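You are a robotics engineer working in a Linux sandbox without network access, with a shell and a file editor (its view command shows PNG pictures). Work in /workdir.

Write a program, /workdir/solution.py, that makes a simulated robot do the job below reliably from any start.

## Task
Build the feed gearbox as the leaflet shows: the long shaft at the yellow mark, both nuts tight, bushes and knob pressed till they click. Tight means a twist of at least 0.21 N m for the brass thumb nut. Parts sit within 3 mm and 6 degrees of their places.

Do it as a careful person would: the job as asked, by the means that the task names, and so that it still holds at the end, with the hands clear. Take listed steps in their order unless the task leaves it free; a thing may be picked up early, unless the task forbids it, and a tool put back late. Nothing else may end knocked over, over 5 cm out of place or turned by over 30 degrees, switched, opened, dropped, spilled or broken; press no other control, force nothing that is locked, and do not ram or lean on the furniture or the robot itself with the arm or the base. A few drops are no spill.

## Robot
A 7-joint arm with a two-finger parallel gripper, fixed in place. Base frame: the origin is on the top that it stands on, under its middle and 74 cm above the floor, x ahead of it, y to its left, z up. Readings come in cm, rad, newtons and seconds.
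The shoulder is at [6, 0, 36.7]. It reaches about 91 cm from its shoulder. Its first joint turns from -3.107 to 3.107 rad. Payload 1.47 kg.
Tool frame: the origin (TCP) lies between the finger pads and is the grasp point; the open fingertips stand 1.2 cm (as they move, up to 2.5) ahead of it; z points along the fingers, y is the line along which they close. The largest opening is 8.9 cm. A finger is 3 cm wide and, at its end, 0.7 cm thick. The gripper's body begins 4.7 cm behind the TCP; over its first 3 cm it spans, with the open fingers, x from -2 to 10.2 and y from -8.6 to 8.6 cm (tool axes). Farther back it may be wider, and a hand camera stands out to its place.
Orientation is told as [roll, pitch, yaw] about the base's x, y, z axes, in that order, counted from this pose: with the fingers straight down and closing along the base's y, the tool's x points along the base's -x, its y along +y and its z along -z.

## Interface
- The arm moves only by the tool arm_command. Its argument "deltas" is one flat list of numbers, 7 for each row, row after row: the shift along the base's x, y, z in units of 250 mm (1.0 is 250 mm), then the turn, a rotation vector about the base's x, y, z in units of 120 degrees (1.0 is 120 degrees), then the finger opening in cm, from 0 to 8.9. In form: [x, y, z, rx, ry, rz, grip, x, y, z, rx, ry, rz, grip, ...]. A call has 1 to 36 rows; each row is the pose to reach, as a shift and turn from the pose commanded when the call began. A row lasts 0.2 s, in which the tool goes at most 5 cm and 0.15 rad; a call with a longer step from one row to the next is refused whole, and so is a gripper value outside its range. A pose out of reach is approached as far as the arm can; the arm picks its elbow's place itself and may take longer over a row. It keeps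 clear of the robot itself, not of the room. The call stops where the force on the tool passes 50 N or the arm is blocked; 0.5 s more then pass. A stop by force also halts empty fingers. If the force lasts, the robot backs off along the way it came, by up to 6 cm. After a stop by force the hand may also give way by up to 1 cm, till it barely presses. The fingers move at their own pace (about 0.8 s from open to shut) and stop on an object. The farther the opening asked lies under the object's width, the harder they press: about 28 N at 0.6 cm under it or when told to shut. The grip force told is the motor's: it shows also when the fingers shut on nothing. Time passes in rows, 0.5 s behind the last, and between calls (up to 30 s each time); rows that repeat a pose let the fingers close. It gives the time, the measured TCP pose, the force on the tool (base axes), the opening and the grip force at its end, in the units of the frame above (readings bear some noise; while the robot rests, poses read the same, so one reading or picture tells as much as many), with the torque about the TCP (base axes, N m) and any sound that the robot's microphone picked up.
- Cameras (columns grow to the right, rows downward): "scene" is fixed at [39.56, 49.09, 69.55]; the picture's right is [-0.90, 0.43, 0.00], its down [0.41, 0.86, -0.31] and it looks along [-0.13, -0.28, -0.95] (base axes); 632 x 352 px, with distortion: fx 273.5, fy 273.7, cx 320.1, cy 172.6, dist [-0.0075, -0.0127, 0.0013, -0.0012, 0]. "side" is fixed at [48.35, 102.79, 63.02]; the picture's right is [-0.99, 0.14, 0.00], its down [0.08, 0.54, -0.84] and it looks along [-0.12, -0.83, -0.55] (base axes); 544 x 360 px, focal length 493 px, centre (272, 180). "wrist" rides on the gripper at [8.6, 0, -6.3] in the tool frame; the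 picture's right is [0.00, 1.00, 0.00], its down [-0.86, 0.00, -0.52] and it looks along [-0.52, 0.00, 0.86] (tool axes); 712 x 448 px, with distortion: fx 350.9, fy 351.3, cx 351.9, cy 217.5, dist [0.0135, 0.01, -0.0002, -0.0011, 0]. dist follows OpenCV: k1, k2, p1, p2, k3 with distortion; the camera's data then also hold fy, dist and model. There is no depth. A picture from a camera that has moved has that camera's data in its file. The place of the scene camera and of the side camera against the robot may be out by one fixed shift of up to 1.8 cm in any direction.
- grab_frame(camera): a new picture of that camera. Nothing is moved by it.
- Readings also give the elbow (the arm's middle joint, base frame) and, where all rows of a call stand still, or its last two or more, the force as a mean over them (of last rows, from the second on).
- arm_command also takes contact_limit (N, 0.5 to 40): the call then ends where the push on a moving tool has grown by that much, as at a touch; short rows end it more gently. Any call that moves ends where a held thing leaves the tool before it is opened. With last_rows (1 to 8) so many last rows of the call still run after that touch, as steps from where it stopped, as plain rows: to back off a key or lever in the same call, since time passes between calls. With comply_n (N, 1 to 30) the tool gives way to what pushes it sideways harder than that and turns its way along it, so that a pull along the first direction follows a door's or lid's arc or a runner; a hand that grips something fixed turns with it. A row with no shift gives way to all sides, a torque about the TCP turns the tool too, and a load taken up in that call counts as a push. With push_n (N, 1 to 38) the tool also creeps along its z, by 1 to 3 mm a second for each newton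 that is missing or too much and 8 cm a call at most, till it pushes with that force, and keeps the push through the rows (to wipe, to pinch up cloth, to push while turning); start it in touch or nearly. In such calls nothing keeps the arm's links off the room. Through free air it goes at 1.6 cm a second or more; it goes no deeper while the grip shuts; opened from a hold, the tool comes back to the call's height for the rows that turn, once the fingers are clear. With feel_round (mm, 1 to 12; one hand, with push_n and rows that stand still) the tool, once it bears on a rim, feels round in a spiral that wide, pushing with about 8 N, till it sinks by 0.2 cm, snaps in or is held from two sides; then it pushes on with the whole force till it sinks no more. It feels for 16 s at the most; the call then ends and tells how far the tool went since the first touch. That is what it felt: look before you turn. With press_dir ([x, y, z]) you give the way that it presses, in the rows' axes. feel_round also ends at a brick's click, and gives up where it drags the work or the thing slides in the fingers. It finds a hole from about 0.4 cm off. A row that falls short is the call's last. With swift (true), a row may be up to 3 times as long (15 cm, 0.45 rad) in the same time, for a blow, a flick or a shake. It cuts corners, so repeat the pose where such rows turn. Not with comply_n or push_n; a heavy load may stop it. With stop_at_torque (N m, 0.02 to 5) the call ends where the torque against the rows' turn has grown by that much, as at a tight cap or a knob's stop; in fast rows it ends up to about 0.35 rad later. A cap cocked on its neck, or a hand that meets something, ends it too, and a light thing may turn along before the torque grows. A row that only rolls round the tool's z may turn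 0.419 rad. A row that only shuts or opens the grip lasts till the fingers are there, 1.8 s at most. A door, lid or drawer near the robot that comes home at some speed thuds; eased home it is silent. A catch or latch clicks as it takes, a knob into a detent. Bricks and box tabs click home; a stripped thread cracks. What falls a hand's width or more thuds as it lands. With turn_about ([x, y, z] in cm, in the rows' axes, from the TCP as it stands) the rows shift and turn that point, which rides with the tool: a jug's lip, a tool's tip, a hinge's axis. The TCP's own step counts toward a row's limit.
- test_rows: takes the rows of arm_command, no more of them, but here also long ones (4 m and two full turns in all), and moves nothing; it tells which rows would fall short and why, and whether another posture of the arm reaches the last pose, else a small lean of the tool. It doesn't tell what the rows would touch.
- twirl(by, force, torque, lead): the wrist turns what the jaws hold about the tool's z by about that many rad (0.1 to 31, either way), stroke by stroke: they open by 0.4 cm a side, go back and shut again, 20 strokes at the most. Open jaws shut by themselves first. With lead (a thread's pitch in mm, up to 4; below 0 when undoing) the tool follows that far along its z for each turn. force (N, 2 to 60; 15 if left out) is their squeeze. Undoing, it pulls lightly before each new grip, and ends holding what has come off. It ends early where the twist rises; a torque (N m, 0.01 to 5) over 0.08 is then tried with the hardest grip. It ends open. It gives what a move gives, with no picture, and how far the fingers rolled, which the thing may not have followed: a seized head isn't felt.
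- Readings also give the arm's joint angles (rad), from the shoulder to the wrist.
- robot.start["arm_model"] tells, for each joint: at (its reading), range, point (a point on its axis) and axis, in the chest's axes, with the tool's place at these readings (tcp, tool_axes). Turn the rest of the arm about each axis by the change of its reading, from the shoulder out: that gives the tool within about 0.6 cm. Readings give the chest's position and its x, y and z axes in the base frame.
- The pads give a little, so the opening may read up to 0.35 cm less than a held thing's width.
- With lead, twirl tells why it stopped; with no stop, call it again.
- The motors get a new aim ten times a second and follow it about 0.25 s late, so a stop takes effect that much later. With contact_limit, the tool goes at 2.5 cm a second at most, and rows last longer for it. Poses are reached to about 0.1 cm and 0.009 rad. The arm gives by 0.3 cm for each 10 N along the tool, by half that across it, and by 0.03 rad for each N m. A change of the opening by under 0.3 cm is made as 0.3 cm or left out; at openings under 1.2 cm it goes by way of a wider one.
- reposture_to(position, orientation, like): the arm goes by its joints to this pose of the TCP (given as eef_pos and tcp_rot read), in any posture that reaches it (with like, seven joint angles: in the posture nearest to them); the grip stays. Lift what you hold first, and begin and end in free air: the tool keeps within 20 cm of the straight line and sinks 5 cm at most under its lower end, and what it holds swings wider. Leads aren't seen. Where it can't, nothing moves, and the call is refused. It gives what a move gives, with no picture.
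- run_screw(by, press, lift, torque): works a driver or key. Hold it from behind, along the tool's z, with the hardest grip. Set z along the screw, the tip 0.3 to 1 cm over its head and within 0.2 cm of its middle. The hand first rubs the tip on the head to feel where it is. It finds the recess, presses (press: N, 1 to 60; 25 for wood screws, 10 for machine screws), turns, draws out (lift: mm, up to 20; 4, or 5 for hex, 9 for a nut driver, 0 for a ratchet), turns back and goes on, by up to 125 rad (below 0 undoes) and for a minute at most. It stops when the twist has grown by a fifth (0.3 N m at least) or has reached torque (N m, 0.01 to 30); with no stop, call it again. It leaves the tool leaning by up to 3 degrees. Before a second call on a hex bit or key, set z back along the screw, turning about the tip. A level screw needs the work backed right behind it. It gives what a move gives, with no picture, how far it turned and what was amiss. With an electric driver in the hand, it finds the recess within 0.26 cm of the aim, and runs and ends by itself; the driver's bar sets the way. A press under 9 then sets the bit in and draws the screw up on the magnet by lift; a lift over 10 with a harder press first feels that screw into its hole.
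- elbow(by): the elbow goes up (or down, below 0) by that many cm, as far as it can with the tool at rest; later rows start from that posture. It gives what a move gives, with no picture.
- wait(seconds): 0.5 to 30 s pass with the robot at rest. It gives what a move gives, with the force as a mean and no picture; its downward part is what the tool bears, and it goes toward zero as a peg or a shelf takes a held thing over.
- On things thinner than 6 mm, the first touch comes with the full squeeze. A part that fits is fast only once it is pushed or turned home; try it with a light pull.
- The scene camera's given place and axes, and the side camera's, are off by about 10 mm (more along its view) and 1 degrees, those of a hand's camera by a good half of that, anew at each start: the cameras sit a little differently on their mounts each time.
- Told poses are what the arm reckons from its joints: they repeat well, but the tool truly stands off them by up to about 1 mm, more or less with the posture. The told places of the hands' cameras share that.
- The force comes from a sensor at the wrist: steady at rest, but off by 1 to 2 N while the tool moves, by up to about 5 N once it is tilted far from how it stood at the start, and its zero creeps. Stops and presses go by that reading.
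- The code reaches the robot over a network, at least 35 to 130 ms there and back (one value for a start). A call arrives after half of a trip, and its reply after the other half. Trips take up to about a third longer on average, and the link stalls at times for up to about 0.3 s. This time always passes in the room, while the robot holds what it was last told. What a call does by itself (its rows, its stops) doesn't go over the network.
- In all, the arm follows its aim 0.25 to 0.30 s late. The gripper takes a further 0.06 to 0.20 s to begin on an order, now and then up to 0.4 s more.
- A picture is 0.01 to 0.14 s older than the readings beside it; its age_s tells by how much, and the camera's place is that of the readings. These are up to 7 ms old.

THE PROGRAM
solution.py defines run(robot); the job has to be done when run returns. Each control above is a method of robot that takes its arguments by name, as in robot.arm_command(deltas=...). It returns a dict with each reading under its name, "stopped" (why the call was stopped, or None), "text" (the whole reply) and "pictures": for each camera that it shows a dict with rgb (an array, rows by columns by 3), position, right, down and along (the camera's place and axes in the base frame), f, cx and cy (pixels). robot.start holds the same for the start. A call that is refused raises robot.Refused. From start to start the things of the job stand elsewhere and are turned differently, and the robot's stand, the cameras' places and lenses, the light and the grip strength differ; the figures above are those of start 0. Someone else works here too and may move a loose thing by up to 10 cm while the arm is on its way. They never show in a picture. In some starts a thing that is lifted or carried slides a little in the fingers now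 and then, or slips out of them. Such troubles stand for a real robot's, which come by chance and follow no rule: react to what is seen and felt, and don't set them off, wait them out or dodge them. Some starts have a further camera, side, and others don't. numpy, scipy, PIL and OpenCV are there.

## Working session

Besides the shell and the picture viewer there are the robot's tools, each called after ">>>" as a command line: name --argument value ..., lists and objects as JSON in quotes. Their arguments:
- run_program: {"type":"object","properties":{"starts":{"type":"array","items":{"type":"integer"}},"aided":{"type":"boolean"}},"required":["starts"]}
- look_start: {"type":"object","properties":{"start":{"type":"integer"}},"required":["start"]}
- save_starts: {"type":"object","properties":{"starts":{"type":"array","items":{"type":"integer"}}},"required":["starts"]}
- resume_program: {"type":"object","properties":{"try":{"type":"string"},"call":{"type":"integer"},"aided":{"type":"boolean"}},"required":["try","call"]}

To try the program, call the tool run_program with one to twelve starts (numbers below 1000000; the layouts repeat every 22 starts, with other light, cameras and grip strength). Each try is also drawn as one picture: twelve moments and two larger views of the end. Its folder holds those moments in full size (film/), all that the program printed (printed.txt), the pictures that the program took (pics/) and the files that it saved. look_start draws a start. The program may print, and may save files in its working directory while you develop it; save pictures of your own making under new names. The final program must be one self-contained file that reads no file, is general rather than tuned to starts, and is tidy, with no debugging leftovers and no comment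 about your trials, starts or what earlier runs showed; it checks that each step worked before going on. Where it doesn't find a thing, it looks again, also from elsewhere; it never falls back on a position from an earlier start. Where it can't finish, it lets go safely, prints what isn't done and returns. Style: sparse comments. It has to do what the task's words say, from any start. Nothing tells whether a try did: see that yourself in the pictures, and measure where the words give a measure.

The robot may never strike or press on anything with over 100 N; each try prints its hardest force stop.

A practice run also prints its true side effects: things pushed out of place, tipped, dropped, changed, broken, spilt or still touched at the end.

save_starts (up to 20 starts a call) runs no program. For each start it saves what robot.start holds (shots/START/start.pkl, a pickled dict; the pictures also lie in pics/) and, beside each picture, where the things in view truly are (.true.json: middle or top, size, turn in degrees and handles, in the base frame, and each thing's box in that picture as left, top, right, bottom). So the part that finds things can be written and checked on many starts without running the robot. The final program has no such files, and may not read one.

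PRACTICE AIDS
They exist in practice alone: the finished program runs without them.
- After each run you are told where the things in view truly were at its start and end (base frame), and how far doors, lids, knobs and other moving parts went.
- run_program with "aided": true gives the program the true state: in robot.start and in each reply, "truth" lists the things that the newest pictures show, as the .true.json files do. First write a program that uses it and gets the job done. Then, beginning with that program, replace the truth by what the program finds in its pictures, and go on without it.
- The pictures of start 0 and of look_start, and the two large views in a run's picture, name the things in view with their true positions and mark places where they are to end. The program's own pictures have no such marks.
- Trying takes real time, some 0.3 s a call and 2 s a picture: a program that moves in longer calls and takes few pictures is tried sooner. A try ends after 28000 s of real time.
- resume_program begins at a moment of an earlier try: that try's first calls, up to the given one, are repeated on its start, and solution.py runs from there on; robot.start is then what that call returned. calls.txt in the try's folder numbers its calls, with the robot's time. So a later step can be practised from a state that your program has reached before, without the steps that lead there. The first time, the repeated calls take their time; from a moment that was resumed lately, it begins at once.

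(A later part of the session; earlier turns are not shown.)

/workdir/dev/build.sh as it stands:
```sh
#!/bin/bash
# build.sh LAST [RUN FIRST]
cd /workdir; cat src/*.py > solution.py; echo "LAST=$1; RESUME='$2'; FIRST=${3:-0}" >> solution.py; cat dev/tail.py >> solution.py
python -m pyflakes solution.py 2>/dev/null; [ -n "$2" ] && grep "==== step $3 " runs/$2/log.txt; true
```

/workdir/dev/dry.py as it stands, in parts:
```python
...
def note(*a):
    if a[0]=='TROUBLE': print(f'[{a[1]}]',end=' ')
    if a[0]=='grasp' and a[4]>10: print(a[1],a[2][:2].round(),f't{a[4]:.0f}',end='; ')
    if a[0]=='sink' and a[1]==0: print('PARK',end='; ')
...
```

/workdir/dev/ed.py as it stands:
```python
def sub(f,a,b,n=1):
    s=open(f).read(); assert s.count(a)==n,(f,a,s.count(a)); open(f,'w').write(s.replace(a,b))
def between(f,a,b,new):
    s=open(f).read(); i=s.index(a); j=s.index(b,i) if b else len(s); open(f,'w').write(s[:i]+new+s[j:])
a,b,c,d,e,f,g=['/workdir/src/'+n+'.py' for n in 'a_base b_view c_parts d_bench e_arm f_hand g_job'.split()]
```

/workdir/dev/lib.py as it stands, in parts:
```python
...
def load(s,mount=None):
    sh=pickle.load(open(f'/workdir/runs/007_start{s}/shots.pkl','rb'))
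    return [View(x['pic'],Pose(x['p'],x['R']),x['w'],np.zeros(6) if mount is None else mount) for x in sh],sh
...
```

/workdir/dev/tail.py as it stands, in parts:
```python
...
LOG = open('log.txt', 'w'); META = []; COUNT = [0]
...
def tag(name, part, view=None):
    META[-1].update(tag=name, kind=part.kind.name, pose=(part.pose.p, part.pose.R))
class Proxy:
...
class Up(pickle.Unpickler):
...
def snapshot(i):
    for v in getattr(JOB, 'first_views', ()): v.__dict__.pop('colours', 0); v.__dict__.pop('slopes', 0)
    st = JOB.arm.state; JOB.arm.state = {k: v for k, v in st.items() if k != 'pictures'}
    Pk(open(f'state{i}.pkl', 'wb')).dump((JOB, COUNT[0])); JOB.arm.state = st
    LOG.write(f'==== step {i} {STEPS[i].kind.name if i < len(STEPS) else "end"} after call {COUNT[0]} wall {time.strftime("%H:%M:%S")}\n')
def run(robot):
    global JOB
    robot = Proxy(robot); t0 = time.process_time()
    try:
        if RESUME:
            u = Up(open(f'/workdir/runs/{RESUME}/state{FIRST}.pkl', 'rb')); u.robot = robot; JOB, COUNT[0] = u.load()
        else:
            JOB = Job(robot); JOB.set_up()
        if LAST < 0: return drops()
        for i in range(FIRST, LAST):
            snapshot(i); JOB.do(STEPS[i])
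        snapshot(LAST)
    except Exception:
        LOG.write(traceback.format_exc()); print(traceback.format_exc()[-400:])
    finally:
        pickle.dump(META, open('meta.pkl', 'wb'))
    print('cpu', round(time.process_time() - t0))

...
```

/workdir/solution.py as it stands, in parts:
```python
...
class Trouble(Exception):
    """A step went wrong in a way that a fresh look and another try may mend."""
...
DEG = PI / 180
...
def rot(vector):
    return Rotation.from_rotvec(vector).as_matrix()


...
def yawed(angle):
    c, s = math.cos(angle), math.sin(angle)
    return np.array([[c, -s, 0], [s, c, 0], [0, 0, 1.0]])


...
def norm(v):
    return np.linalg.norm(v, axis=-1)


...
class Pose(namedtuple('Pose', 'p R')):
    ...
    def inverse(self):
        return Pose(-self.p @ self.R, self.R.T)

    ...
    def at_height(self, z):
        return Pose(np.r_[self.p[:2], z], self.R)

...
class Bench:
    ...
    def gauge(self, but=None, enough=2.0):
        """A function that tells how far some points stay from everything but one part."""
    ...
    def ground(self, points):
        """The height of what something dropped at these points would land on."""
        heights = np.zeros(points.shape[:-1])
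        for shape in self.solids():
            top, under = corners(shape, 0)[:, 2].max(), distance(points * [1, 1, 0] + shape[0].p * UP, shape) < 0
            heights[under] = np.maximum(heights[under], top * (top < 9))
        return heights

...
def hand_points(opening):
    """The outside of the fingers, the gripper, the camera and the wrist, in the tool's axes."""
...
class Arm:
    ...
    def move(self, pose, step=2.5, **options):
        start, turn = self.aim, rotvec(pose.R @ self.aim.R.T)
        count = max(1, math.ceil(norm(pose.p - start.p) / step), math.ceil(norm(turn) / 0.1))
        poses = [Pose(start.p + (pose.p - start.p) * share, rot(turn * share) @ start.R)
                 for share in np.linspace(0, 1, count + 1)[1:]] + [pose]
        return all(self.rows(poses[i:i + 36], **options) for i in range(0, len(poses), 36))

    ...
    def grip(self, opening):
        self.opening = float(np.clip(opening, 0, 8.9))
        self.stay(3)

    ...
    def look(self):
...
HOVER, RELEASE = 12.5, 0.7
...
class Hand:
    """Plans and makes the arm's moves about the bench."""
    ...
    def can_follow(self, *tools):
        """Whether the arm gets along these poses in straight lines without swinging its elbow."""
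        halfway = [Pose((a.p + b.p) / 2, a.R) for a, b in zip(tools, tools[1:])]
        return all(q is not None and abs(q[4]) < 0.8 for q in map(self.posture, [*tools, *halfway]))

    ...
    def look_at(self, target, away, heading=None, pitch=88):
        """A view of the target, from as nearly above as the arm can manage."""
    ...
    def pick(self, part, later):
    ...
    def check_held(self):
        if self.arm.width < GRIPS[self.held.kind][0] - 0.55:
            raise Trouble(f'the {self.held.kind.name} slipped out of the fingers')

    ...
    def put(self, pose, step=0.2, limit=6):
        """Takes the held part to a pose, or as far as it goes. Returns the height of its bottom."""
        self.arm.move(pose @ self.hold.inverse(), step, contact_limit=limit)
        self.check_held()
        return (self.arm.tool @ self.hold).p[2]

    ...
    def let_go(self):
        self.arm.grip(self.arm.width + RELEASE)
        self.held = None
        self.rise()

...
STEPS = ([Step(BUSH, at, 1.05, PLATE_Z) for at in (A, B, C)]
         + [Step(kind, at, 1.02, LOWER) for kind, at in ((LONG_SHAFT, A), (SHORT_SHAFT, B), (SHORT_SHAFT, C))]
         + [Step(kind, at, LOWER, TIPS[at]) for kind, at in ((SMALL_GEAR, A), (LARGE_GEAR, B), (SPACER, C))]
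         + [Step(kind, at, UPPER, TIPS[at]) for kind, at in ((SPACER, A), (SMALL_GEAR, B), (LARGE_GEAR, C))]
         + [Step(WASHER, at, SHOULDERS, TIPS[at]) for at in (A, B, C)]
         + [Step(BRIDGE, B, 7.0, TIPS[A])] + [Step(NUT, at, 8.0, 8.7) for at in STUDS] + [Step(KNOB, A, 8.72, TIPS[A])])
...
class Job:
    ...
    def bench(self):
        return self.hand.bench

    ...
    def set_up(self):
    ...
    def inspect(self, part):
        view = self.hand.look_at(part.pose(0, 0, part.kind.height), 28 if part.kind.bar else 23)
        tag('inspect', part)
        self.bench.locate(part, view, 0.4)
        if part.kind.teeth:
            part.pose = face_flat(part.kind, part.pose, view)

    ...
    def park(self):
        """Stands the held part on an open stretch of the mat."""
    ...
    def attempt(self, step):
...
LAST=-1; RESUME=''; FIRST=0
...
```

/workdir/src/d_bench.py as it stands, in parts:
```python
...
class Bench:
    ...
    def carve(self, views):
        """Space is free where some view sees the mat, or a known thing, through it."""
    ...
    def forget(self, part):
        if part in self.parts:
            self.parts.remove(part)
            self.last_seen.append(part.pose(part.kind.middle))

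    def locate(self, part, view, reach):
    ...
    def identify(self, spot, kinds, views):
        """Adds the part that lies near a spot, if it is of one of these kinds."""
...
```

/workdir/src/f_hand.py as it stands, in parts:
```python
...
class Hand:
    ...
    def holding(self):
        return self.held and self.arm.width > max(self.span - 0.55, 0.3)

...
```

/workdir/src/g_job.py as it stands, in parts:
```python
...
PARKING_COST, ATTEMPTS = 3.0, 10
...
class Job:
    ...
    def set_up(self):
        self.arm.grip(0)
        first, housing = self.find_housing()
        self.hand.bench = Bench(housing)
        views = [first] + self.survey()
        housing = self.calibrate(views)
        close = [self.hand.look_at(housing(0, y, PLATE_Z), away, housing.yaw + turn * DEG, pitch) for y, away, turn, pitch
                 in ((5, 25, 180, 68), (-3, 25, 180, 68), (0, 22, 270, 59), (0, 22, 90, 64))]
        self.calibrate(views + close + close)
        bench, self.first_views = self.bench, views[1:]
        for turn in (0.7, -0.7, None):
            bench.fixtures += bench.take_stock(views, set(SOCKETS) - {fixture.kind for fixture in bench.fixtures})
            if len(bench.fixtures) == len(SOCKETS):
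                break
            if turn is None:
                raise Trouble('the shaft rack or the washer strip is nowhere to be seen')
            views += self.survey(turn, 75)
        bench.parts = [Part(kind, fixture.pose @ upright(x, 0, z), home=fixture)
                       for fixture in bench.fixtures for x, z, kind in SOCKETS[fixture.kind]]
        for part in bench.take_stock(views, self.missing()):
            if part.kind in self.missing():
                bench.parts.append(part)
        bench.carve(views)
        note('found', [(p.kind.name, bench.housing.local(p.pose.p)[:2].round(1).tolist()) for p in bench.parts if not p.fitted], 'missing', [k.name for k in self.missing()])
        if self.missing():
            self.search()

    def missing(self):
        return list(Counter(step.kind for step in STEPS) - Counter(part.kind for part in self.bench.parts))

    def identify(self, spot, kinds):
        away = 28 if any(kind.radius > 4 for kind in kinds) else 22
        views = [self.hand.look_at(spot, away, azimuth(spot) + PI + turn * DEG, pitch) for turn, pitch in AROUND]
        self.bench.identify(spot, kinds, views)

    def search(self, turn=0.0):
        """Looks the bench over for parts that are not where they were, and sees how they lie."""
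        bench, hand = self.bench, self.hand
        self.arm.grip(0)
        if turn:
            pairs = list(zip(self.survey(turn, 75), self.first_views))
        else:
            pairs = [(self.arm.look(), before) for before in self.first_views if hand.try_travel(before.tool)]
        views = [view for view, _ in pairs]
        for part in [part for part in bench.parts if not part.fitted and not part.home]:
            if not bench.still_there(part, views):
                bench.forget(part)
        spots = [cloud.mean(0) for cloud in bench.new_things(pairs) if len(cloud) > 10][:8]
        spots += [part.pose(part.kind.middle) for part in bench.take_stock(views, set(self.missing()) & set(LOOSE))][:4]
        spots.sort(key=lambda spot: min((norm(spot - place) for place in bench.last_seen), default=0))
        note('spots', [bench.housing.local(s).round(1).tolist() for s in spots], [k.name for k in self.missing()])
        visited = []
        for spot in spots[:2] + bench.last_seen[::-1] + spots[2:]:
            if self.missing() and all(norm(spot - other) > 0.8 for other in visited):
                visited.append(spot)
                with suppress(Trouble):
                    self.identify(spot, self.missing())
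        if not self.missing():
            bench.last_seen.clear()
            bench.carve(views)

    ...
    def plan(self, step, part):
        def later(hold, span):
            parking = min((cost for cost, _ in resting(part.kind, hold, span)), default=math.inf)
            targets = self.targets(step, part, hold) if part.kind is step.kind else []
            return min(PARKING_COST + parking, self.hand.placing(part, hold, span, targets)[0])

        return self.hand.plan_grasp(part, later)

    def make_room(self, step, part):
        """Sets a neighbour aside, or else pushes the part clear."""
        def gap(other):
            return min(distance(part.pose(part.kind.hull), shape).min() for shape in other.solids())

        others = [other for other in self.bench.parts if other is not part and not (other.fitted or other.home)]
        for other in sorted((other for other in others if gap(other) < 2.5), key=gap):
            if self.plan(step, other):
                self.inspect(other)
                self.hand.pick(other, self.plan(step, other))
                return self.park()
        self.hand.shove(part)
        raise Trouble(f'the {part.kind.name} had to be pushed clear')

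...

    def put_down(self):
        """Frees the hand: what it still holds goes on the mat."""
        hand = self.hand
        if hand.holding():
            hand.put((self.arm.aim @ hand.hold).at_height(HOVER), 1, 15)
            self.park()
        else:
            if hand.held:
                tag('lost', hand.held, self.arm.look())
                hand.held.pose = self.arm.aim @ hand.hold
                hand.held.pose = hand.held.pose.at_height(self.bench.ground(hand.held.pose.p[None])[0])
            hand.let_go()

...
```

```bash
cd /workdir && python - <<'E'
exec(open('dev/ed.py').read())
sub(g,'''            if self.plan(step, other):
                self.inspect(other)
                self.hand.pick(other, self.plan(step, other))
                return self.park()
''','''            self.inspect(other)
            if grasp := self.plan(step, other):
                self.hand.pick(other, grasp)
                return self.park()
''')
between(g,"    def put_down(self)",None,'''    def free_hand(self):
        """What the hand still holds goes on the mat; what it has lost is noted as last seen under it."""
        hand, part = self.hand, self.hand.held
        if hand.holding():
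            hand.put((self.arm.aim @ hand.hold).at_height(HOVER), 1, 15)
            return self.park()
        if part:
            tag('lost', part, self.arm.look())
            pose = self.arm.aim @ hand.hold
            part.pose = pose.at_height(self.bench.ground(pose.p[None])[0])
            self.bench.forget(part)
        hand.let_go()

    def do(self, step):
        doubtful, turns = None, cycle((0, 0.7, -0.7))
        for _ in range(ATTEMPTS):
            try:
                if doubtful:
                    self.bench.forget(doubtful)
                    self.free_hand()
                    doubtful = None
                    self.search()
                parts = [part for part in self.bench.parts if part.kind is step.kind and not part.fitted]
                if not parts:
                    self.search(next(turns))
                    continue
                doubtful = min(parts, key=lambda part: (part.hemmed_in, not part.stray, norm(part.pose.p - self.bench.housing.p)))
                self.attempt(step, doubtful)
                doubtful = None
            except (Trouble, self.arm.robot.Refused) as trouble:
                note('TROUBLE', trouble)
            if step in self.fitted:
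                return
        raise Trouble(f'the {step.kind.name} could not be fitted')

    def withdraw(self):
        with suppress(Trouble, self.arm.robot.Refused):
            if self.hand.holding():
                self.free_hand()
        with suppress(Trouble, self.arm.robot.Refused):
            if self.hand.holding():
                self.hand.put((self.arm.aim @ self.hand.hold).at_height(0), 0.5, 4)
            self.hand.let_go()
            self.hand.look_at(self.bench.housing.p, 38)


def run(robot):
    job = Job(robot)
    try:
        job.set_up()
        for step in STEPS:
            job.do(step)
        print('The gearbox is built.')
    except (Trouble, robot.Refused) as trouble:
        left = Counter(step.kind.name for step in STEPS if step not in job.fitted)
        print(f'Stopped, as {trouble}. Not fitted:', ', '.join(f'{count} x {name}' for name, count in left.items()))
    job.withdraw()
''')
t='dev/tail.py'
between(t,"def run(robot):",None,'''final_run = run
def run(robot):
    global JOB
    robot = Proxy(robot); t0 = time.process_time()
    try:
        if RESUME:
            u = Up(open(f'/workdir/runs/{RESUME}/state{FIRST}.pkl', 'rb')); u.robot = robot; JOB, COUNT[0] = u.load()
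        else:
            JOB = Job(robot); JOB.set_up()
        rng = np.random.default_rng(int(abs(JOB.arm.mount[0]) * 1e6))
        chosen = set(rng.choice(19, DROPS, replace=False, p=WEIGHTS / WEIGHTS.sum())) if DROPS else ()
        for i in range(FIRST, LAST):
            snapshot(i); FUMBLE[:] = [rng] if i in chosen else []; JOB.do(STEPS[i])
        snapshot(LAST); print('done')
    except Exception:
        LOG.write(traceback.format_exc()); print(traceback.format_exc()[-300:])
    try: JOB.withdraw()
    except Exception: LOG.write(traceback.format_exc())
    pickle.dump(META, open('meta.pkl', 'wb'))
    print('cpu', round(time.process_time() - t0))

WEIGHTS = np.array([2, 2, 2, 4, 2, 2, 1, 1, 1, 1, 1, 1, 2, 2, 2, 3, 2, 2, 4.0]); FUMBLE = []; plain_pick = Hand.pick
def fumbling_pick(hand, part, grasp):
    plain_pick(hand, part, grasp)
    if FUMBLE:
        rng, arm, kind = FUMBLE.pop(), hand.arm, part.kind
        held = arm.aim @ hand.hold; tilt = rng.uniform(0, 5 if kind.bar else 15) * DEG
        R = rot(yawed(rng.uniform(0, 7))[:, 0] * tilt); mid = held(kind.middle); z = rng.uniform(part.pose.p[2] + 3.5, 10)
        goal = Pose(np.r_[mid[:2], z + kind.height / 2] - R @ held.R @ kind.middle, R @ held.R) @ hand.hold.inverse()
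        if hand.can_follow(arm.aim, goal) and hand.bench.gauge(part)(goal(hand_points(hand.span + 1))) > 0.5: arm.move(goal)
        note('PRACTICE DROP', kind.name, mid, z, tilt / DEG)
        arm.grip(hand.span + 0.7); arm.grip(hand.span - 0.8); hand.check_held()
Hand.pick = fumbling_pick
''')
open('dev/build.sh','w').write('''#!/bin/bash
# build.sh LAST DROPS [RUN FIRST]
cd /workdir; cat src/*.py > solution.py; echo "LAST=$1; DROPS=$2; RESUME='$3'; FIRST=${4:-0}" >> solution.py; cat dev/tail.py >> solution.py
python -c "import ast;ast.parse(open('solution.py').read())"; [ -n "$3" ] && grep "==== step $4 " runs/$3/log.txt; true
''')
E
export OMP_NUM_THREADS=1; sed -i 's/^Job.list_parts=.*/Job.search=lambda *a:None\ndef _id(self,spot,kinds): self.bench.parts.append(self.bench.settle(kinds[0],upright(*spot[:2])))\nJob.identify=_id/' dev/dry.py; sed -i "s/if a\[0\]=='grasp' and a\[4\]>10/if a[0]=='grasp' and abs(a[4])>10/" dev/dry.py; (timeout 550 python dev/dry.py 1 2 4 6 7 8 > /tmp/a.txt 2>&1 &); timeout 550 python dev/dry.py 13 14 15 16 18 19 > /tmp/b.txt 2>&1; sleep 15; cat /tmp/a.txt /tmp/b.txt
```

```text
1: bush [77. 37.] t40; spacer [59. 50.] t-16; spacer [16. -4.] t-32; large gear [19.  9.] t-16; calls 358 jumps 73 bad [] 52 s
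2: bush [72. 36.] t16; large gear [23.  5.] t-16; calls 337 jumps 64 bad [] 45 s
4: bush [ 85. -11.] t32; large gear [17. -6.] t-24; calls 352 jumps 67 bad [] 41 s
6: bush [71. 44.] t24; large gear [17. 12.] t-24; knob [14. 22.] t-32; calls 367 jumps 70 bad [] 55 s
7: bush [65. 52.] t24; short shaft [69. 40.] t16; large gear [18.  6.] t-24; calls 368 jumps 71 bad [] 43 s
8: bush [86. -6.] t32; large gear [20.  1.] t-16; knob [22. 10.] t-16; calls 353 jumps 68 bad [] 43 s
13: spacer [71. 41.] t16; large gear [21.  2.] t-16; knob [17. 17.] t-16; calls 338 jumps 65 bad [] 43 s
14: bush [63. 55.] t-24; large gear [17.  3.] t-24; calls 354 jumps 69 bad [] 45 s
15: bush [ 80. -11.] t16; large gear [18. -2.] t-24; knob [22.  8.] t-16; calls 356 jumps 71 bad [] 45 s
16: large gear [18. -5.] t-24; knob [19.  5.] t-24; calls 353 jumps 68 bad [] 56 s
18: large gear [21.  8.] t-16; thumb nut [14. 24.] t-16; knob [18. 19.] t-16; calls 338 jumps 65 bad [] 41 s
19: spacer [ 15. -14.] t-32; large gear [19. -3.] t-24; calls 367 jumps 70 bad [] 44 s
```

```bash
cd /workdir && python - <<'E'
exec(open('dev/ed.py').read())
sub(d,'''        if part in self.parts:
            self.parts.remove(part)
            self.last_seen.append(part.pose(part.kind.middle))
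''','''        self.parts = [other for other in self.parts if other is not part]
        self.last_seen.append(part.pose(part.kind.middle))
''')
sub(g,'''        self.bench.identify(spot, kinds, views)
''','''        self.bench.identify(spot, kinds, views)
        if not self.missing():
            self.bench.last_seen.clear()
''')
sub(g,'''            bench.last_seen.clear()
            bench.carve(views)''','''            bench.carve(views)''')
E
dev/build.sh 19 5
```

```text
(no output)
```

>>> run_program --starts '[23,25,26,28,29,31,35,36]' --aided true

```text
start 23: the program ran to its end; ended at 4147 s after 2155 calls; force stops 0; side effects: none; picture: runs/019_start23/film.png
truly, at the start (base frame, cm): long gear shaft middle [62.2, 33.2, 5.1], turned -135.0 degrees; shaft washer middle [32.5, 3.5, 2.1], turned -135.0 degrees; short gear shaft middle [65.6, 36.6, 4.0], turned -135.0 degrees; shaft washer middle [28.6, -0.3, 2.1], turned -135.0 degrees; short gear shaft middle [58.8, 29.9, 4.0], turned -135.0 degrees; shaft washer middle [24.7, -4.2, 2.1], turned -135.0 degrees; small gear middle [22.5, 27.8, 0.8], turned -138.0 degrees; large gear middle [18.6, 8.4, 0.8], turned -123.0 degrees; small gear middle [50.8, 41.0, 0.8], turned -38.0 degrees; large gear middle [28.7, 11.7, 0.8], turned -159.0 degrees; gear spacer middle [58.6, 50.0, 0.8], turned -163.0 degrees; gear spacer middle [15.0, -4.2, 0.8], turned 134.0 degrees; gear bridge middle [33.7, 34.4, 0.5], turned 78.0 degrees; flanged bush middle [78.3, 37.4, 1.2], turned 117.0 degrees; flanged bush middle [68.4, 33.2, 1.2], turned -159.0 degrees; flanged bush middle [54.1, 26.2, 1.2], turned 51.0 degrees
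truly, at the end (base frame, cm): long gear shaft middle [41.6, 33.7, 1.1], turned 56.0 degrees; shaft washer middle [42.8, 25.1, 6.7], turned -114.0 degrees; short gear shaft middle [37.1, 19.4, 4.4], turned -120.0 degrees; shaft washer middle [39.9, 22.2, 6.7], turned -113.0 degrees; short gear shaft middle [39.9, 22.3, 4.5], turned -26.0 degrees; shaft washer middle [37.1, 19.5, 6.7], turned -37.0 degrees; small gear middle [42.8, 25.1, 4.1], turned -135.0 degrees; large gear middle [37.2, 19.4, 5.7], turned -120.0 degrees; small gear middle [40.0, 22.3, 5.7], turned -24.0 degrees; large gear middle [39.9, 22.3, 4.1], turned -144.0 degrees; gear spacer middle [37.1, 19.4, 4.1], turned -48.0 degrees; gear spacer middle [42.9, 25.2, 5.7], turned -137.0 degrees; gear bridge middle [40.0, 22.3, 7.5], turned 45.0 degrees; flanged bush middle [37.1, 19.5, 2.2], turned 130.0 degrees; flanged bush middle [39.9, 22.3, 2.2], turned 90.0 degrees; flanged bush middle [42.8, 25.1, 2.2], turned 61.0 degrees
 snapshot(i); FUMBLE[:] = [rng] if i in chosen else []; JOB.do(STEPS[i])
                                                           ~~~~~~^^^^^^^^^^
  File "solution.py", line 1689, in do
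    raise Trouble(f'the {step.kind.name} could not be fitted')
<run_path>.Trouble: the knob could not be fitted

cpu 865

start 25: the program ran to its end; ended at 1883 s after 1061 calls; force stops 0; side effects: none; picture: runs/019_start25/film.png
truly, at the start (base frame, cm): long gear shaft middle [65.7, 36.7, 5.1], turned -135.0 degrees; shaft washer middle [36.0, 7.0, 2.1], turned -135.0 degrees; short gear shaft middle [69.1, 40.1, 4.1], turned -135.0 degrees; shaft washer middle [32.1, 3.1, 2.1], turned -135.0 degrees; short gear shaft middle [62.3, 33.3, 4.1], turned -135.0 degrees; shaft washer middle [28.2, -0.8, 2.1], turned -135.0 degrees; small gear middle [27.0, 23.0, 0.8], turned 153.0 degrees; large gear middle [20.9, 14.9, 0.8], turned -163.0 degrees; small gear middle [47.4, 42.0, 0.8], turned -7.0 degrees; large gear middle [44.0, 12.9, 0.8], turned -160.0 degrees; gear spacer middle [64.0, 53.6, 0.8], turned -128.0 degrees; gear spacer middle [34.8, -0.2, 0.8], turned -115.0 degrees; gear bridge middle [33.6, 34.0, 0.5], turned -81.0 degrees; flanged bush middle [69.0, 50.0, 1.2], turned 167.0 degrees; flanged bush middle [63.1, 41.3, 1.2], turned 170.0 degrees; flanged bush middle [52.7, 37.6, 1.2], turned -164.0 degrees
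truly, at the end (base frame, cm): long gear shaft middle [46.2, 28.6, 5.5], turned -120.0 degrees; shaft washer middle [36.0, 9.6, 1.3], turned 131.0 degrees; short gear shaft middle [40.5, 22.9, 4.5], turned -119.0 degrees; shaft washer middle [46.2, 28.5, 6.7], turned -45.0 degrees; short gear shaft middle [43.4, 25.7, 4.5], turned -117.0 degrees; shaft washer middle [43.3, 25.7, 6.7], turned -104.0 degrees; small gear middle [46.2, 28.5, 4.1], turned 120.0 degrees; large gear middle [40.5, 22.8, 5.7], turned -119.0 degrees; small gear middle [43.4, 25.7, 5.7], turned 3.0 degrees; large gear middle [43.4, 25.7, 4.1], turned -117.0 degrees; gear spacer middle [46.3, 28.5, 5.7], turned -136.0 degrees; gear spacer middle [40.6, 22.9, 4.1], turned 135.0 degrees; gear bridge middle [33.6, 34.0, 0.5], turned -81.0 degrees; flanged bush middle [40.6, 22.9, 2.2], turned 155.0 degrees; flanged bush middle [43.4, 25.7, 2.2], turned -140.0 degrees; flanged bush middle [46.2, 28.6, 2.2], turned -174.0 degrees
napshot(i); FUMBLE[:] = [rng] if i in chosen else []; JOB.do(STEPS[i])
                                                           ~~~~~~^^^^^^^^^^
  File "solution.py", line 1689, in do
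    raise Trouble(f'the {step.kind.name} could not be fitted')
<run_path>.Trouble: the washer could not be fitted

cpu 459

start 26: the program ran to its end; ended at 2350 s after 986 calls; force stops 0; side effects: none; picture: runs/019_start26/film.png
truly, at the start (base frame, cm): long gear shaft middle [72.5, -15.5, 5.1], turned 180.0 degrees; shaft washer middle [30.5, -15.5, 2.1], turned 180.0 degrees; short gear shaft middle [77.3, -15.5, 4.1], turned 180.0 degrees; shaft washer middle [25.0, -15.5, 2.1], turned 180.0 degrees; short gear shaft middle [67.7, -15.5, 4.1], turned 180.0 degrees; shaft washer middle [19.5, -15.5, 2.1], turned 180.0 degrees; small gear middle [26.4, -1.1, 0.8], turned -35.0 degrees; large gear middle [16.9, -5.8, 0.8], turned -147.0 degrees; small gear middle [63.0, -7.1, 0.8], turned -17.0 degrees; large gear middle [44.0, -18.7, 0.8], turned 64.0 degrees; gear spacer middle [71.7, 1.8, 0.8], turned 13.0 degrees; gear spacer middle [58.9, 12.3, 0.8], turned -78.0 degrees; gear bridge middle [47.6, 1.8, 0.5], turned 170.0 degrees; flanged bush middle [85.9, -11.0, 1.2], turned 159.0 degrees; flanged bush middle [65.6, -1.1, 1.2], turned 82.0 degrees; flanged bush middle [69.5, -5.5, 1.2], turned -98.0 degrees
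truly, at the end (base frame, cm): long gear shaft middle [70.8, -14.7, 5.7], turned -143.0 degrees; shaft washer middle [30.5, -15.5, 2.1], turned 180.0 degrees; short gear shaft middle [77.3, -15.5, 4.1], turned 180.0 degrees; shaft washer middle [25.0, -15.5, 2.1], turned 180.0 degrees; short gear shaft middle [67.7, -15.5, 4.1], turned 180.0 degrees; shaft washer middle [19.5, -15.5, 2.1], turned 180.0 degrees; small gear middle [26.4, -1.1, 0.8], turned -35.0 degrees; large gear middle [16.9, -5.8, 0.8], turned -147.0 degrees; small gear middle [63.0, -7.1, 0.8], turned -17.0 degrees; large gear middle [44.0, -18.7, 0.8], turned 64.0 degrees; gear spacer middle [71.7, 1.8, 0.8], turned 13.0 degrees; gear spacer middle [58.9, 12.3, 0.8], turned -78.0 degrees; gear bridge middle [47.6, 1.8, 0.5], turned 170.0 degrees; flanged bush middle [45.0, -7.5, 2.2], turned 169.0 degrees; flanged bush middle [53.0, -7.5, 2.2], turned 67.0 degrees; flanged bush middle [49.0, -7.5, 2.2], turned -113.0 degrees
hot(i); FUMBLE[:] = [rng] if i in chosen else []; JOB.do(STEPS[i])
                                                           ~~~~~~^^^^^^^^^^
  File "solution.py", line 1689, in do
    raise Trouble(f'the {step.kind.name} could not be fitted')
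<run_path>.Trouble: the long shaft could not be fitted

cpu 1119

start 28: the program ran to its end; ended at 1286 s after 714 calls; force stops 0; side effects: none; picture: runs/019_start28/film.png
truly, at the start (base frame, cm): long gear shaft middle [62.2, 40.3, 5.1], turned -135.0 degrees; shaft washer middle [32.5, 10.6, 2.1], turned -135.0 degrees; short gear shaft middle [65.6, 43.7, 4.1], turned -135.0 degrees; shaft washer middle [28.6, 6.7, 2.1], turned -135.0 degrees; short gear shaft middle [58.8, 36.9, 4.1], turned -135.0 degrees; shaft washer middle [24.8, 2.8, 2.1], turned -135.0 degrees; small gear middle [22.4, 18.7, 0.8], turned -110.0 degrees; large gear middle [17.0, 11.5, 0.8], turned -157.0 degrees; small gear middle [59.5, 43.8, 0.8], turned -45.0 degrees; large gear middle [38.6, 17.1, 0.8], turned 69.0 degrees; gear spacer middle [47.8, 58.4, 0.8], turned -89.0 degrees; gear spacer middle [27.4, -6.0, 0.8], turned -104.0 degrees; gear bridge middle [28.0, 34.4, 0.5], turned 3.0 degrees; flanged bush middle [71.8, 44.2, 1.2], turned -109.0 degrees; flanged bush middle [47.4, 51.3, 1.2], turned -39.0 degrees; flanged bush middle [52.5, 34.1, 1.2], turned -56.0 degrees
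truly, at the end (base frame, cm): long gear shaft middle [42.8, 32.2, 5.5], turned 150.0 degrees; shaft washer middle [32.5, 10.6, 2.1], turned -135.0 degrees; short gear shaft middle [37.1, 26.5, 4.5], turned -101.0 degrees; shaft washer middle [28.6, 6.7, 2.1], turned -135.0 degrees; short gear shaft middle [40.0, 29.3, 4.5], turned -105.0 degrees; shaft washer middle [24.8, 2.8, 2.1], turned -135.0 degrees; small gear middle [22.4, 18.7, 0.8], turned -110.0 degrees; large gear middle [17.0, 11.5, 0.8], turned -157.0 degrees; small gear middle [59.5, 43.8, 0.8], turned -45.0 degrees; large gear middle [38.6, 17.1, 0.8], turned 69.0 degrees; gear spacer middle [47.8, 58.4, 0.8], turned -89.0 degrees; gear spacer middle [27.4, -6.0, 0.8], turned -104.0 degrees; gear bridge middle [28.0, 34.4, 0.5], turned 3.0 degrees; flanged bush middle [37.1, 26.5, 2.3], turned 121.0 degrees; flanged bush middle [40.0, 29.3, 2.2], turned -44.0 degrees; flanged bush middle [42.8, 32.2, 2.2], turned -20.0 degrees
ot(i); FUMBLE[:] = [rng] if i in chosen else []; JOB.do(STEPS[i])
                                                           ~~~~~~^^^^^^^^^^
  File "solution.py", line 1689, in do
    raise Trouble(f'the {step.kind.name} could not be fitted')
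<run_path>.Trouble: the short shaft could not be fitted

cpu 247

start 29: the program ran to its end; ended at 1753 s after 961 calls; force stops 0; side effects: none; picture: runs/019_start29/film.png
truly, at the start (base frame, cm): long gear shaft middle [65.8, 36.8, 5.1], turned -135.0 degrees; shaft washer middle [36.1, 7.1, 2.1], turned -135.0 degrees; short gear shaft middle [69.1, 40.2, 4.1], turned -135.0 degrees; shaft washer middle [32.2, 3.2, 2.1], turned -135.0 degrees; short gear shaft middle [62.4, 33.4, 4.1], turned -135.0 degrees; shaft washer middle [28.3, -0.7, 2.1], turned -135.0 degrees; small gear middle [20.7, 23.1, 0.8], turned 127.0 degrees; large gear middle [17.8, 6.3, 0.8], turned -134.0 degrees; small gear middle [38.5, 39.0, 0.8], turned -8.0 degrees; large gear middle [33.0, 25.3, 0.8], turned 121.0 degrees; gear spacer middle [45.2, 54.2, 0.8], turned 120.0 degrees; gear spacer middle [44.0, 18.0, 0.8], turned 112.0 degrees; gear bridge middle [44.8, 9.7, 0.5], turned 45.0 degrees; flanged bush middle [64.9, 51.7, 1.2], turned -54.0 degrees; flanged bush middle [56.5, 30.0, 1.2], turned -35.0 degrees; flanged bush middle [58.9, 40.8, 1.2], turned 81.0 degrees
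truly, at the end (base frame, cm): long gear shaft middle [46.3, 28.6, 5.5], turned -128.0 degrees; shaft washer middle [36.1, 7.1, 2.1], turned -135.0 degrees; short gear shaft middle [40.7, 23.0, 4.5], turned -120.0 degrees; shaft washer middle [32.2, 3.2, 2.1], turned -135.0 degrees; short gear shaft middle [43.5, 25.8, 4.5], turned -120.0 degrees; shaft washer middle [28.3, -0.7, 2.1], turned -135.0 degrees; small gear middle [14.3, 18.4, 0.8], turned 121.0 degrees; large gear middle [17.8, 6.3, 0.8], turned -134.0 degrees; small gear middle [46.3, 28.6, 4.1], turned -12.0 degrees; large gear middle [43.5, 25.8, 4.1], turned 0.0 degrees; gear spacer middle [46.4, 28.6, 5.7], turned 101.0 degrees; gear spacer middle [40.7, 23.0, 4.1], turned 12.0 degrees; gear bridge middle [44.8, 9.7, 0.5], turned 45.0 degrees; flanged bush middle [40.7, 23.0, 2.2], turned -62.0 degrees; flanged bush middle [46.3, 28.6, 2.2], turned -136.0 degrees; flanged bush middle [43.5, 25.8, 2.2], turned 71.0 degrees
hot(i); FUMBLE[:] = [rng] if i in chosen else []; JOB.do(STEPS[i])
                                                           ~~~~~~^^^^^^^^^^
  File "solution.py", line 1689, in do
    raise Trouble(f'the {step.kind.name} could not be fitted')
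<run_path>.Trouble: the small gear could not be fitted

cpu 406

start 31: the program ran to its end; ended at 2648 s after 964 calls; force stops 0; side effects: none; picture: runs/019_start31/film.png
truly, at the start (base frame, cm): long gear shaft middle [65.8, 36.8, 5.1], turned -135.0 degrees; shaft washer middle [36.1, 7.1, 2.1], turned -135.0 degrees; short gear shaft middle [69.1, 40.2, 4.1], turned -135.0 degrees; shaft washer middle [32.2, 3.2, 2.1], turned -135.0 degrees; short gear shaft middle [62.4, 33.4, 4.1], turned -135.0 degrees; shaft washer middle [28.3, -0.7, 2.1], turned -135.0 degrees; small gear middle [24.1, 20.9, 0.8], turned -84.0 degrees; large gear middle [22.9, 5.8, 0.8], turned -113.0 degrees; small gear middle [47.7, 51.2, 0.8], turned 97.0 degrees; large gear middle [27.9, 11.8, 0.8], turned -135.0 degrees; gear spacer middle [43.6, 55.1, 0.8], turned -100.0 degrees; gear spacer middle [44.8, 17.1, 0.8], turned 176.0 degrees; gear bridge middle [39.7, 38.2, 0.5], turned 33.0 degrees; flanged bush middle [70.7, 30.5, 1.2], turned -132.0 degrees; flanged bush middle [56.9, 33.6, 1.2], turned -170.0 degrees; flanged bush middle [51.8, 26.5, 1.2], turned 96.0 degrees
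truly, at the end (base frame, cm): long gear shaft middle [65.8, 36.8, 5.1], turned -135.0 degrees; shaft washer middle [36.1, 7.1, 2.1], turned -135.0 degrees; short gear shaft middle [69.1, 40.2, 4.1], turned -135.0 degrees; shaft washer middle [32.2, 3.2, 2.1], turned -135.0 degrees; short gear shaft middle [62.4, 33.4, 4.1], turned -135.0 degrees; shaft washer middle [28.3, -0.7, 2.1], turned -135.0 degrees; small gear middle [24.1, 20.9, 0.8], turned -84.0 degrees; large gear middle [22.9, 5.8, 0.8], turned -113.0 degrees; small gear middle [47.7, 51.2, 0.8], turned 97.0 degrees; large gear middle [27.9, 11.8, 0.8], turned -135.0 degrees; gear spacer middle [43.6, 55.1, 0.8], turned -100.0 degrees; gear spacer middle [44.8, 17.1, 0.8], turned 176.0 degrees; gear bridge middle [39.7, 38.2, 0.5], turned 33.0 degrees; flanged bush middle [46.3, 28.6, 2.2], turned -142.0 degrees; flanged bush middle [56.9, 33.6, 1.2], turned -170.0 degrees; flanged bush middle [49.1, 17.0, 1.2], turned 100.0 degrees
 snapshot(i); FUMBLE[:] = [rng] if i in chosen else []; JOB.do(STEPS[i])
                                                           ~~~~~~^^^^^^^^^^
  File "solution.py", line 1689, in do
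    raise Trouble(f'the {step.kind.name} could not be fitted')
<run_path>.Trouble: the bush could not be fitted

cpu 1471

start 35: the program ran to its end; ended at 6 s after 4 calls; force stops 0; side effects: none; picture: runs/019_start35/film.png
truly, at the start (base frame, cm): long gear shaft middle [62.2, 33.2, 5.1], turned -135.0 degrees; shaft washer middle [32.5, 3.5, 2.1], turned -135.0 degrees; short gear shaft middle [65.6, 36.6, 4.0], turned -135.0 degrees; shaft washer middle [28.6, -0.3, 2.1], turned -135.0 degrees; short gear shaft middle [58.8, 29.9, 4.0], turned -135.0 degrees; shaft washer middle [24.7, -4.2, 2.1], turned -135.0 degrees; small gear middle [26.5, 12.9, 0.8], turned -136.0 degrees; large gear middle [21.8, 2.0, 0.8], turned -141.0 degrees; small gear middle [48.6, 44.2, 0.8], turned -69.0 degrees; large gear middle [41.2, 10.9, 0.8], turned -163.0 degrees; gear spacer middle [71.8, 41.2, 0.8], turned -147.0 degrees; gear spacer middle [32.4, -6.9, 0.8], turned 59.0 degrees; gear bridge middle [29.8, 26.7, 0.5], turned 59.0 degrees; flanged bush middle [51.8, 50.7, 1.2], turned -109.0 degrees; flanged bush middle [61.4, 38.2, 1.2], turned -163.0 degrees; flanged bush middle [38.2, 39.4, 1.2], turned 33.0 degrees
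truly, at the end (base frame, cm): long gear shaft middle [62.2, 33.2, 5.1], turned -135.0 degrees; shaft washer middle [32.5, 3.5, 2.1], turned -135.0 degrees; short gear shaft middle [65.6, 36.6, 4.0], turned -135.0 degrees; shaft washer middle [28.6, -0.3, 2.1], turned -135.0 degrees; short gear shaft middle [58.8, 29.9, 4.0], turned -135.0 degrees; shaft washer middle [24.7, -4.2, 2.1], turned -135.0 degrees; small gear middle [26.5, 12.9, 0.8], turned -136.0 degrees; large gear middle [21.8, 2.0, 0.8], turned -141.0 degrees; small gear middle [48.6, 44.2, 0.8], turned -69.0 degrees; large gear middle [41.2, 10.9, 0.8], turned -163.0 degrees; gear spacer middle [71.8, 41.2, 0.8], turned -147.0 degrees; gear spacer middle [32.4, -6.9, 0.8], turned 59.0 degrees; gear bridge middle [29.8, 26.7, 0.5], turned 59.0 degrees; flanged bush middle [51.8, 50.7, 1.2], turned -109.0 degrees; flanged bush middle [61.4, 38.2, 1.2], turned -163.0 degrees; flanged bush middle [38.2, 39.4, 1.2], turned 33.0 degrees
    ~~~~~~~~~~^^
  File "solution.py", line 1442, in set_up
    first, housing = self.find_housing()
                     ~~~~~~~~~~~~~~~~~^^
  File "solution.py", line 1425, in find_housing
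    raise Trouble('the housing is nowhere to be seen')
<run_path>.Trouble: the housing is nowhere to be seen

cpu 1

start 36: the program ran to its end; ended at 1767 s after 799 calls; force stops 0; side effects: none; picture: runs/019_start36/film.png
truly, at the start (base frame, cm): long gear shaft middle [62.2, 33.2, 5.1], turned -135.0 degrees; shaft washer middle [32.5, 3.5, 2.1], turned -135.0 degrees; short gear shaft middle [65.6, 36.6, 4.0], turned -135.0 degrees; shaft washer middle [28.6, -0.4, 2.1], turned -135.0 degrees; short gear shaft middle [58.8, 29.8, 4.0], turned -135.0 degrees; shaft washer middle [24.7, -4.2, 2.1], turned -135.0 degrees; small gear middle [22.5, 17.1, 0.8], turned -134.0 degrees; large gear middle [17.0, 2.9, 0.8], turned -109.0 degrees; small gear middle [44.1, 35.8, 0.8], turned -149.0 degrees; large gear middle [24.9, 8.2, 0.8], turned -174.0 degrees; gear spacer middle [21.2, 28.9, 0.8], turned -57.0 degrees; gear spacer middle [32.0, -9.1, 0.8], turned 103.0 degrees; gear bridge middle [35.1, 37.4, 0.5], turned 58.0 degrees; flanged bush middle [63.2, 55.3, 1.2], turned 130.0 degrees; flanged bush middle [53.2, 42.5, 1.2], turned -85.0 degrees; flanged bush middle [49.0, 24.2, 1.2], turned 76.0 degrees
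truly, at the end (base frame, cm): long gear shaft middle [42.8, 25.1, 5.5], turned 165.0 degrees; shaft washer middle [32.5, 3.5, 2.1], turned -135.0 degrees; short gear shaft middle [65.6, 36.6, 4.0], turned -142.0 degrees; shaft washer middle [28.6, -0.4, 2.1], turned -135.0 degrees; short gear shaft middle [52.1, 35.7, 0.6], turned 128.0 degrees; shaft washer middle [24.7, -4.2, 2.1], turned -135.0 degrees; small gear middle [22.5, 17.1, 0.8], turned -134.0 degrees; large gear middle [17.0, 2.9, 0.8], turned -109.0 degrees; small gear middle [44.1, 35.8, 0.8], turned -149.0 degrees; large gear middle [24.9, 8.2, 0.8], turned -174.0 degrees; gear spacer middle [21.2, 28.9, 0.8], turned -57.0 degrees; gear spacer middle [32.0, -9.1, 0.8], turned 103.0 degrees; gear bridge middle [35.1, 37.4, 0.5], turned 58.0 degrees; flanged bush middle [37.1, 19.4, 2.2], turned 7.0 degrees; flanged bush middle [40.0, 22.3, 2.2], turned -95.0 degrees; flanged bush middle [42.8, 25.1, 2.2], turned 147.0 degrees
ot(i); FUMBLE[:] = [rng] if i in chosen else []; JOB.do(STEPS[i])
                                                           ~~~~~~^^^^^^^^^^
  File "solution.py", line 1689, in do
    raise Trouble(f'the {step.kind.name} could not be fitted')
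<run_path>.Trouble: the short shaft could not be fitted

cpu 654
```

```bash
cd /workdir; cat runs/019_start35/log.txt | cut -c1-330 | head -20; cat > dev/lg.sh <<'E'
#!/bin/bash
# lg.sh RUN : the story without the routine lines
grep -v '^#' /workdir/runs/$1/log.txt | grep -v '   there\|   touch\|   pressed.*True\|   turn \|   calibrated\|   found\|^  File\|^    [ ~a-zA-Z]' | sed 's/ after call/ @/; s/ wall.*//' | cut -c1-${2:-190}
E
chmod +x dev/lg.sh; dev/lg.sh 019_start31 | head -90
```

```text
#1 arm_  t2 p[46.27, -1.7, 32.78] yaw0.1 F[0.1, 0.1, -0.1] Tz0.0 w0.0 q1.5 1.0 -2.0 2.2 0.9 1.6 2.3 
Traceback (most recent call last):
  File "solution.py", line 1762, in run
    JOB = Job(robot); JOB.set_up()
                      ~~~~~~~~~~^^
  File "solution.py", line 1442, in set_up
    first, housing = self.find_housing()
                     ~~~~~~~~~~~~~~~~~^^
  File "solution.py", line 1425, in find_housing
    raise Trouble('the housing is nowhere to be seen')
<run_path>.Trouble: the housing is nowhere to be seen
#2 arm_  t4 p[46.27, -1.7, 32.78] yaw0.1 F[0.0, 0.0, 0.0] Tz0.0 w0.79 q1.5 1.0 -2.0 2.2 0.9 1.6 2.3 
#3 arm_  t5 p[46.24, -1.71, 34.26] yaw0.0 F[-0.1, -0.1, -0.6] Tz-0.01 w0.79 q1.5 1.0 -2.0 2.2 0.9 1.6 2.4 
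#4 arm_  t6 p[46.23, -1.7, 34.24] yaw0.1 F[-0.1, -0.1, -0.6] Tz-0.01 w0.79 q1.5 1.0 -2.0 2.2 0.9 1.6 2.4 
   spots [[-28.7, 0.3, 0.8]] ['large gear']
   identify [-28.65, 0.32, 0.8] [('large gear', 0.64)]
==== step 0 bush @ 77
   locate bush [-0.015, -0.03, 0.0] 0.00 0.81
   plan 3.38
   grasp bush [52.43, 25.89, 4.14] -50.00 0.00 3.50 0.67 2.40
   locate bush [-0.395, 0.345, 0.0] 0.00 0.11
   TROUBLE the bush is not where it was
   spots [[15.1, -3.9, 1.1], [-2.3, -10.2, 1.1], [-2.3, -10.5, 0.6], [22.6, -15.9, 1.1], [-28.6, 0.3, 0.8]] ['bush', 'large gear']
   identify [15.07, -3.94, 1.14] [('bush', 0.8), ('large gear', 0.5)]
   stray bush [57.06, 33.44, 4.0] 180.00 1.73
   identify [-2.28, -10.21, 1.14] [('large gear', 0.46)]
   identify [6.34, -5.35, 1.14] [('large gear', 0.47)]
   identify [22.64, -15.91, 1.14] [('large gear', 0.28)]
   identify [-28.63, 0.3, 0.8] [('large gear', 0.64)]
   locate bush [-0.085, 0.13, 0.0] 0.00 0.54
   plan 32.35
   grasp bush [56.41, 33.13, 5.72] -141.89 40.00 2.62 0.77 1.52
   locate bush [0.04, -0.085, 0.0] 0.00 0.39
   TROUBLE the fingers missed the bush
   spots [[15.1, -3.9, 1.1], [-2.2, -10.2, 1.1], [-2.3, -10.5, 0.6], [22.7, -15.9, 1.1], [-28.6, 0.3, 0.8]] ['bush', 'large gear']
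   identify [15.08, -3.94, 1.14] [('bush', 0.83), ('large gear', 0.47)]
   stray bush [56.98, 32.71, 0.14] 24.37 -0.17
   identify [-2.24, -10.24, 1.14] [('large gear', 0.6)]
   identify [14.89, -4.03, 2.87] [('large gear', 0.5)]
   identify [6.34, -5.35, 1.14] [('large gear', 0.47)]
   identify [22.66, -15.95, 1.14] [('large gear', 0.27)]
   identify [-28.64, 0.32, 0.8] [('large gear', 0.65)]
   locate bush [-0.02, 0.1, 0.0] 0.00 0.69
   plan inf
   locate bush [-0.015, -0.045, 0.0] 0.00 0.78
   plan inf
   locate bush [-0.065, -0.08, 0.0] 0.00 0.78
   plan 3.30
   grasp bush [71.1, 30.71, 4.21] -140.00 8.00 3.50 0.66 2.40
   locate bush [0.055, -0.045, 0.0] 0.00 0.61
   hold [-0.067, 0.097, 0.038] -0.75 0.53 0.39
   sink 1.05 1.11 [4.03, 0.07]
==== step 1 bush @ 336
   locate bush [0.01, -0.04, -0.0] 0.00 0.68
   plan inf
   locate bush [0.005, -0.01, 0.0] 0.00 0.78
   plan inf
   TROUBLE the bush lies where the fingers cannot get at it
   spots [[15.1, -3.9, 1.1], [-2.2, -10.2, 1.1], [-2.3, -10.5, 0.6], [-28.7, 0.3, 0.8]] ['bush', 'large gear']
   identify [15.08, -3.93, 1.14] [('bush', 0.9), ('large gear', 0.43)]
   stray bush [56.63, 32.67, 0.27] 29.54 -0.10
   identify [-2.24, -10.21, 1.14] [('large gear', 0.52)]
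   identify [14.89, -4.03, 2.87] [('large gear', 0.47)]
   identify [6.34, -5.35, 1.14] [('large gear', 0.47)]
   identify [-28.65, 0.3, 0.8] [('large gear', 0.66)]
   locate bush [-0.015, 0.04, 0.0] 0.00 0.62
   plan inf
   locate bush [-0.04, -0.065, 0.0] 0.00 0.62
   plan inf
   locate bush [0.005, -0.01, 0.0] 0.00 0.79
   plan inf
   TROUBLE the bush lies where the fingers cannot get at it
   spots [[15.1, -3.9, 1.1], [-2.3, -10.2, 1.1], [-2.3, -10.5, 0.6], [-28.6, 0.3, 0.8]] ['bush', 'large gear']
   identify [15.07, -3.92, 1.14] [('bush', 0.81), ('large gear', 0.44)]
   stray bush [56.62, 32.68, 0.23] 29.54 -0.14
   identify [-2.27, -10.22, 1.14] [('large gear', 0.52)]
   identify [14.89, -4.03, 2.87] [('large gear', 0.52)]
   identify [6.34, -5.35, 1.14] [('large gear', 0.47)]
   identify [-28.65, 0.31, 0.8] [('large gear', 0.65)]
   locate bush [-0.005, -0.01, 0.0] 0.00 0.63
   plan inf
   locate bush [-0.005, -0.02, -0.0] 0.00 0.63
   plan inf
   locate bush [-0.025, -0.005, 0.0] 0.00 0.78
   plan inf
   TROUBLE the bush lies where the fingers cannot get at it
   spots [[15.1, -3.9, 1.1], [-2.2, -10.2, 1.1], [-2.3, -10.5, 0.6], [-28.6, 0.3, 0.8]] ['bush', 'large gear']
   identify [15.08, -3.94, 1.14] [('bush', 0.82), ('large gear', 0.42)]
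   stray bush [56.65, 32.64, 0.23] 29.60 -0.14
   identify [-2.25, -10.22, 1.14] [('large gear', 0.35)]
   identify [14.89, -4.03, 2.87] [('large gear', 0.47)]
   identify [6.34, -5.35, 1.14] [('large gear', 0.55)]
   identify [-28.64, 0.33, 0.8] [('large gear', 0.65)]
   locate bush [-0.03, -0.015, 0.0] 0.00 0.62
   plan inf
   locate bush [-0.005, 0.0, -0.0] 0.00 0.64
   plan inf
   locate bush [0.005, 0.01, 0.0] 0.00 0.78
   plan inf
   TROUBLE the bush lies where the fingers cannot get at it
   spots [[15.0, -3.9, 1.1], [-2.3, -10.2, 1.1], [-2.3, -10.5, 0.6], [-28.6, 0.3, 0.8]] ['bush', 'large gear']
   identify [15.05, -3.94, 1.14] [('bush', 0.8), ('large gear', 0.44)]
   stray bush [56.99, 33.46, 4.0] 180.00 1.73
   identify [-2.27, -10.2, 1.14] [('large gear', 0.52)]
```

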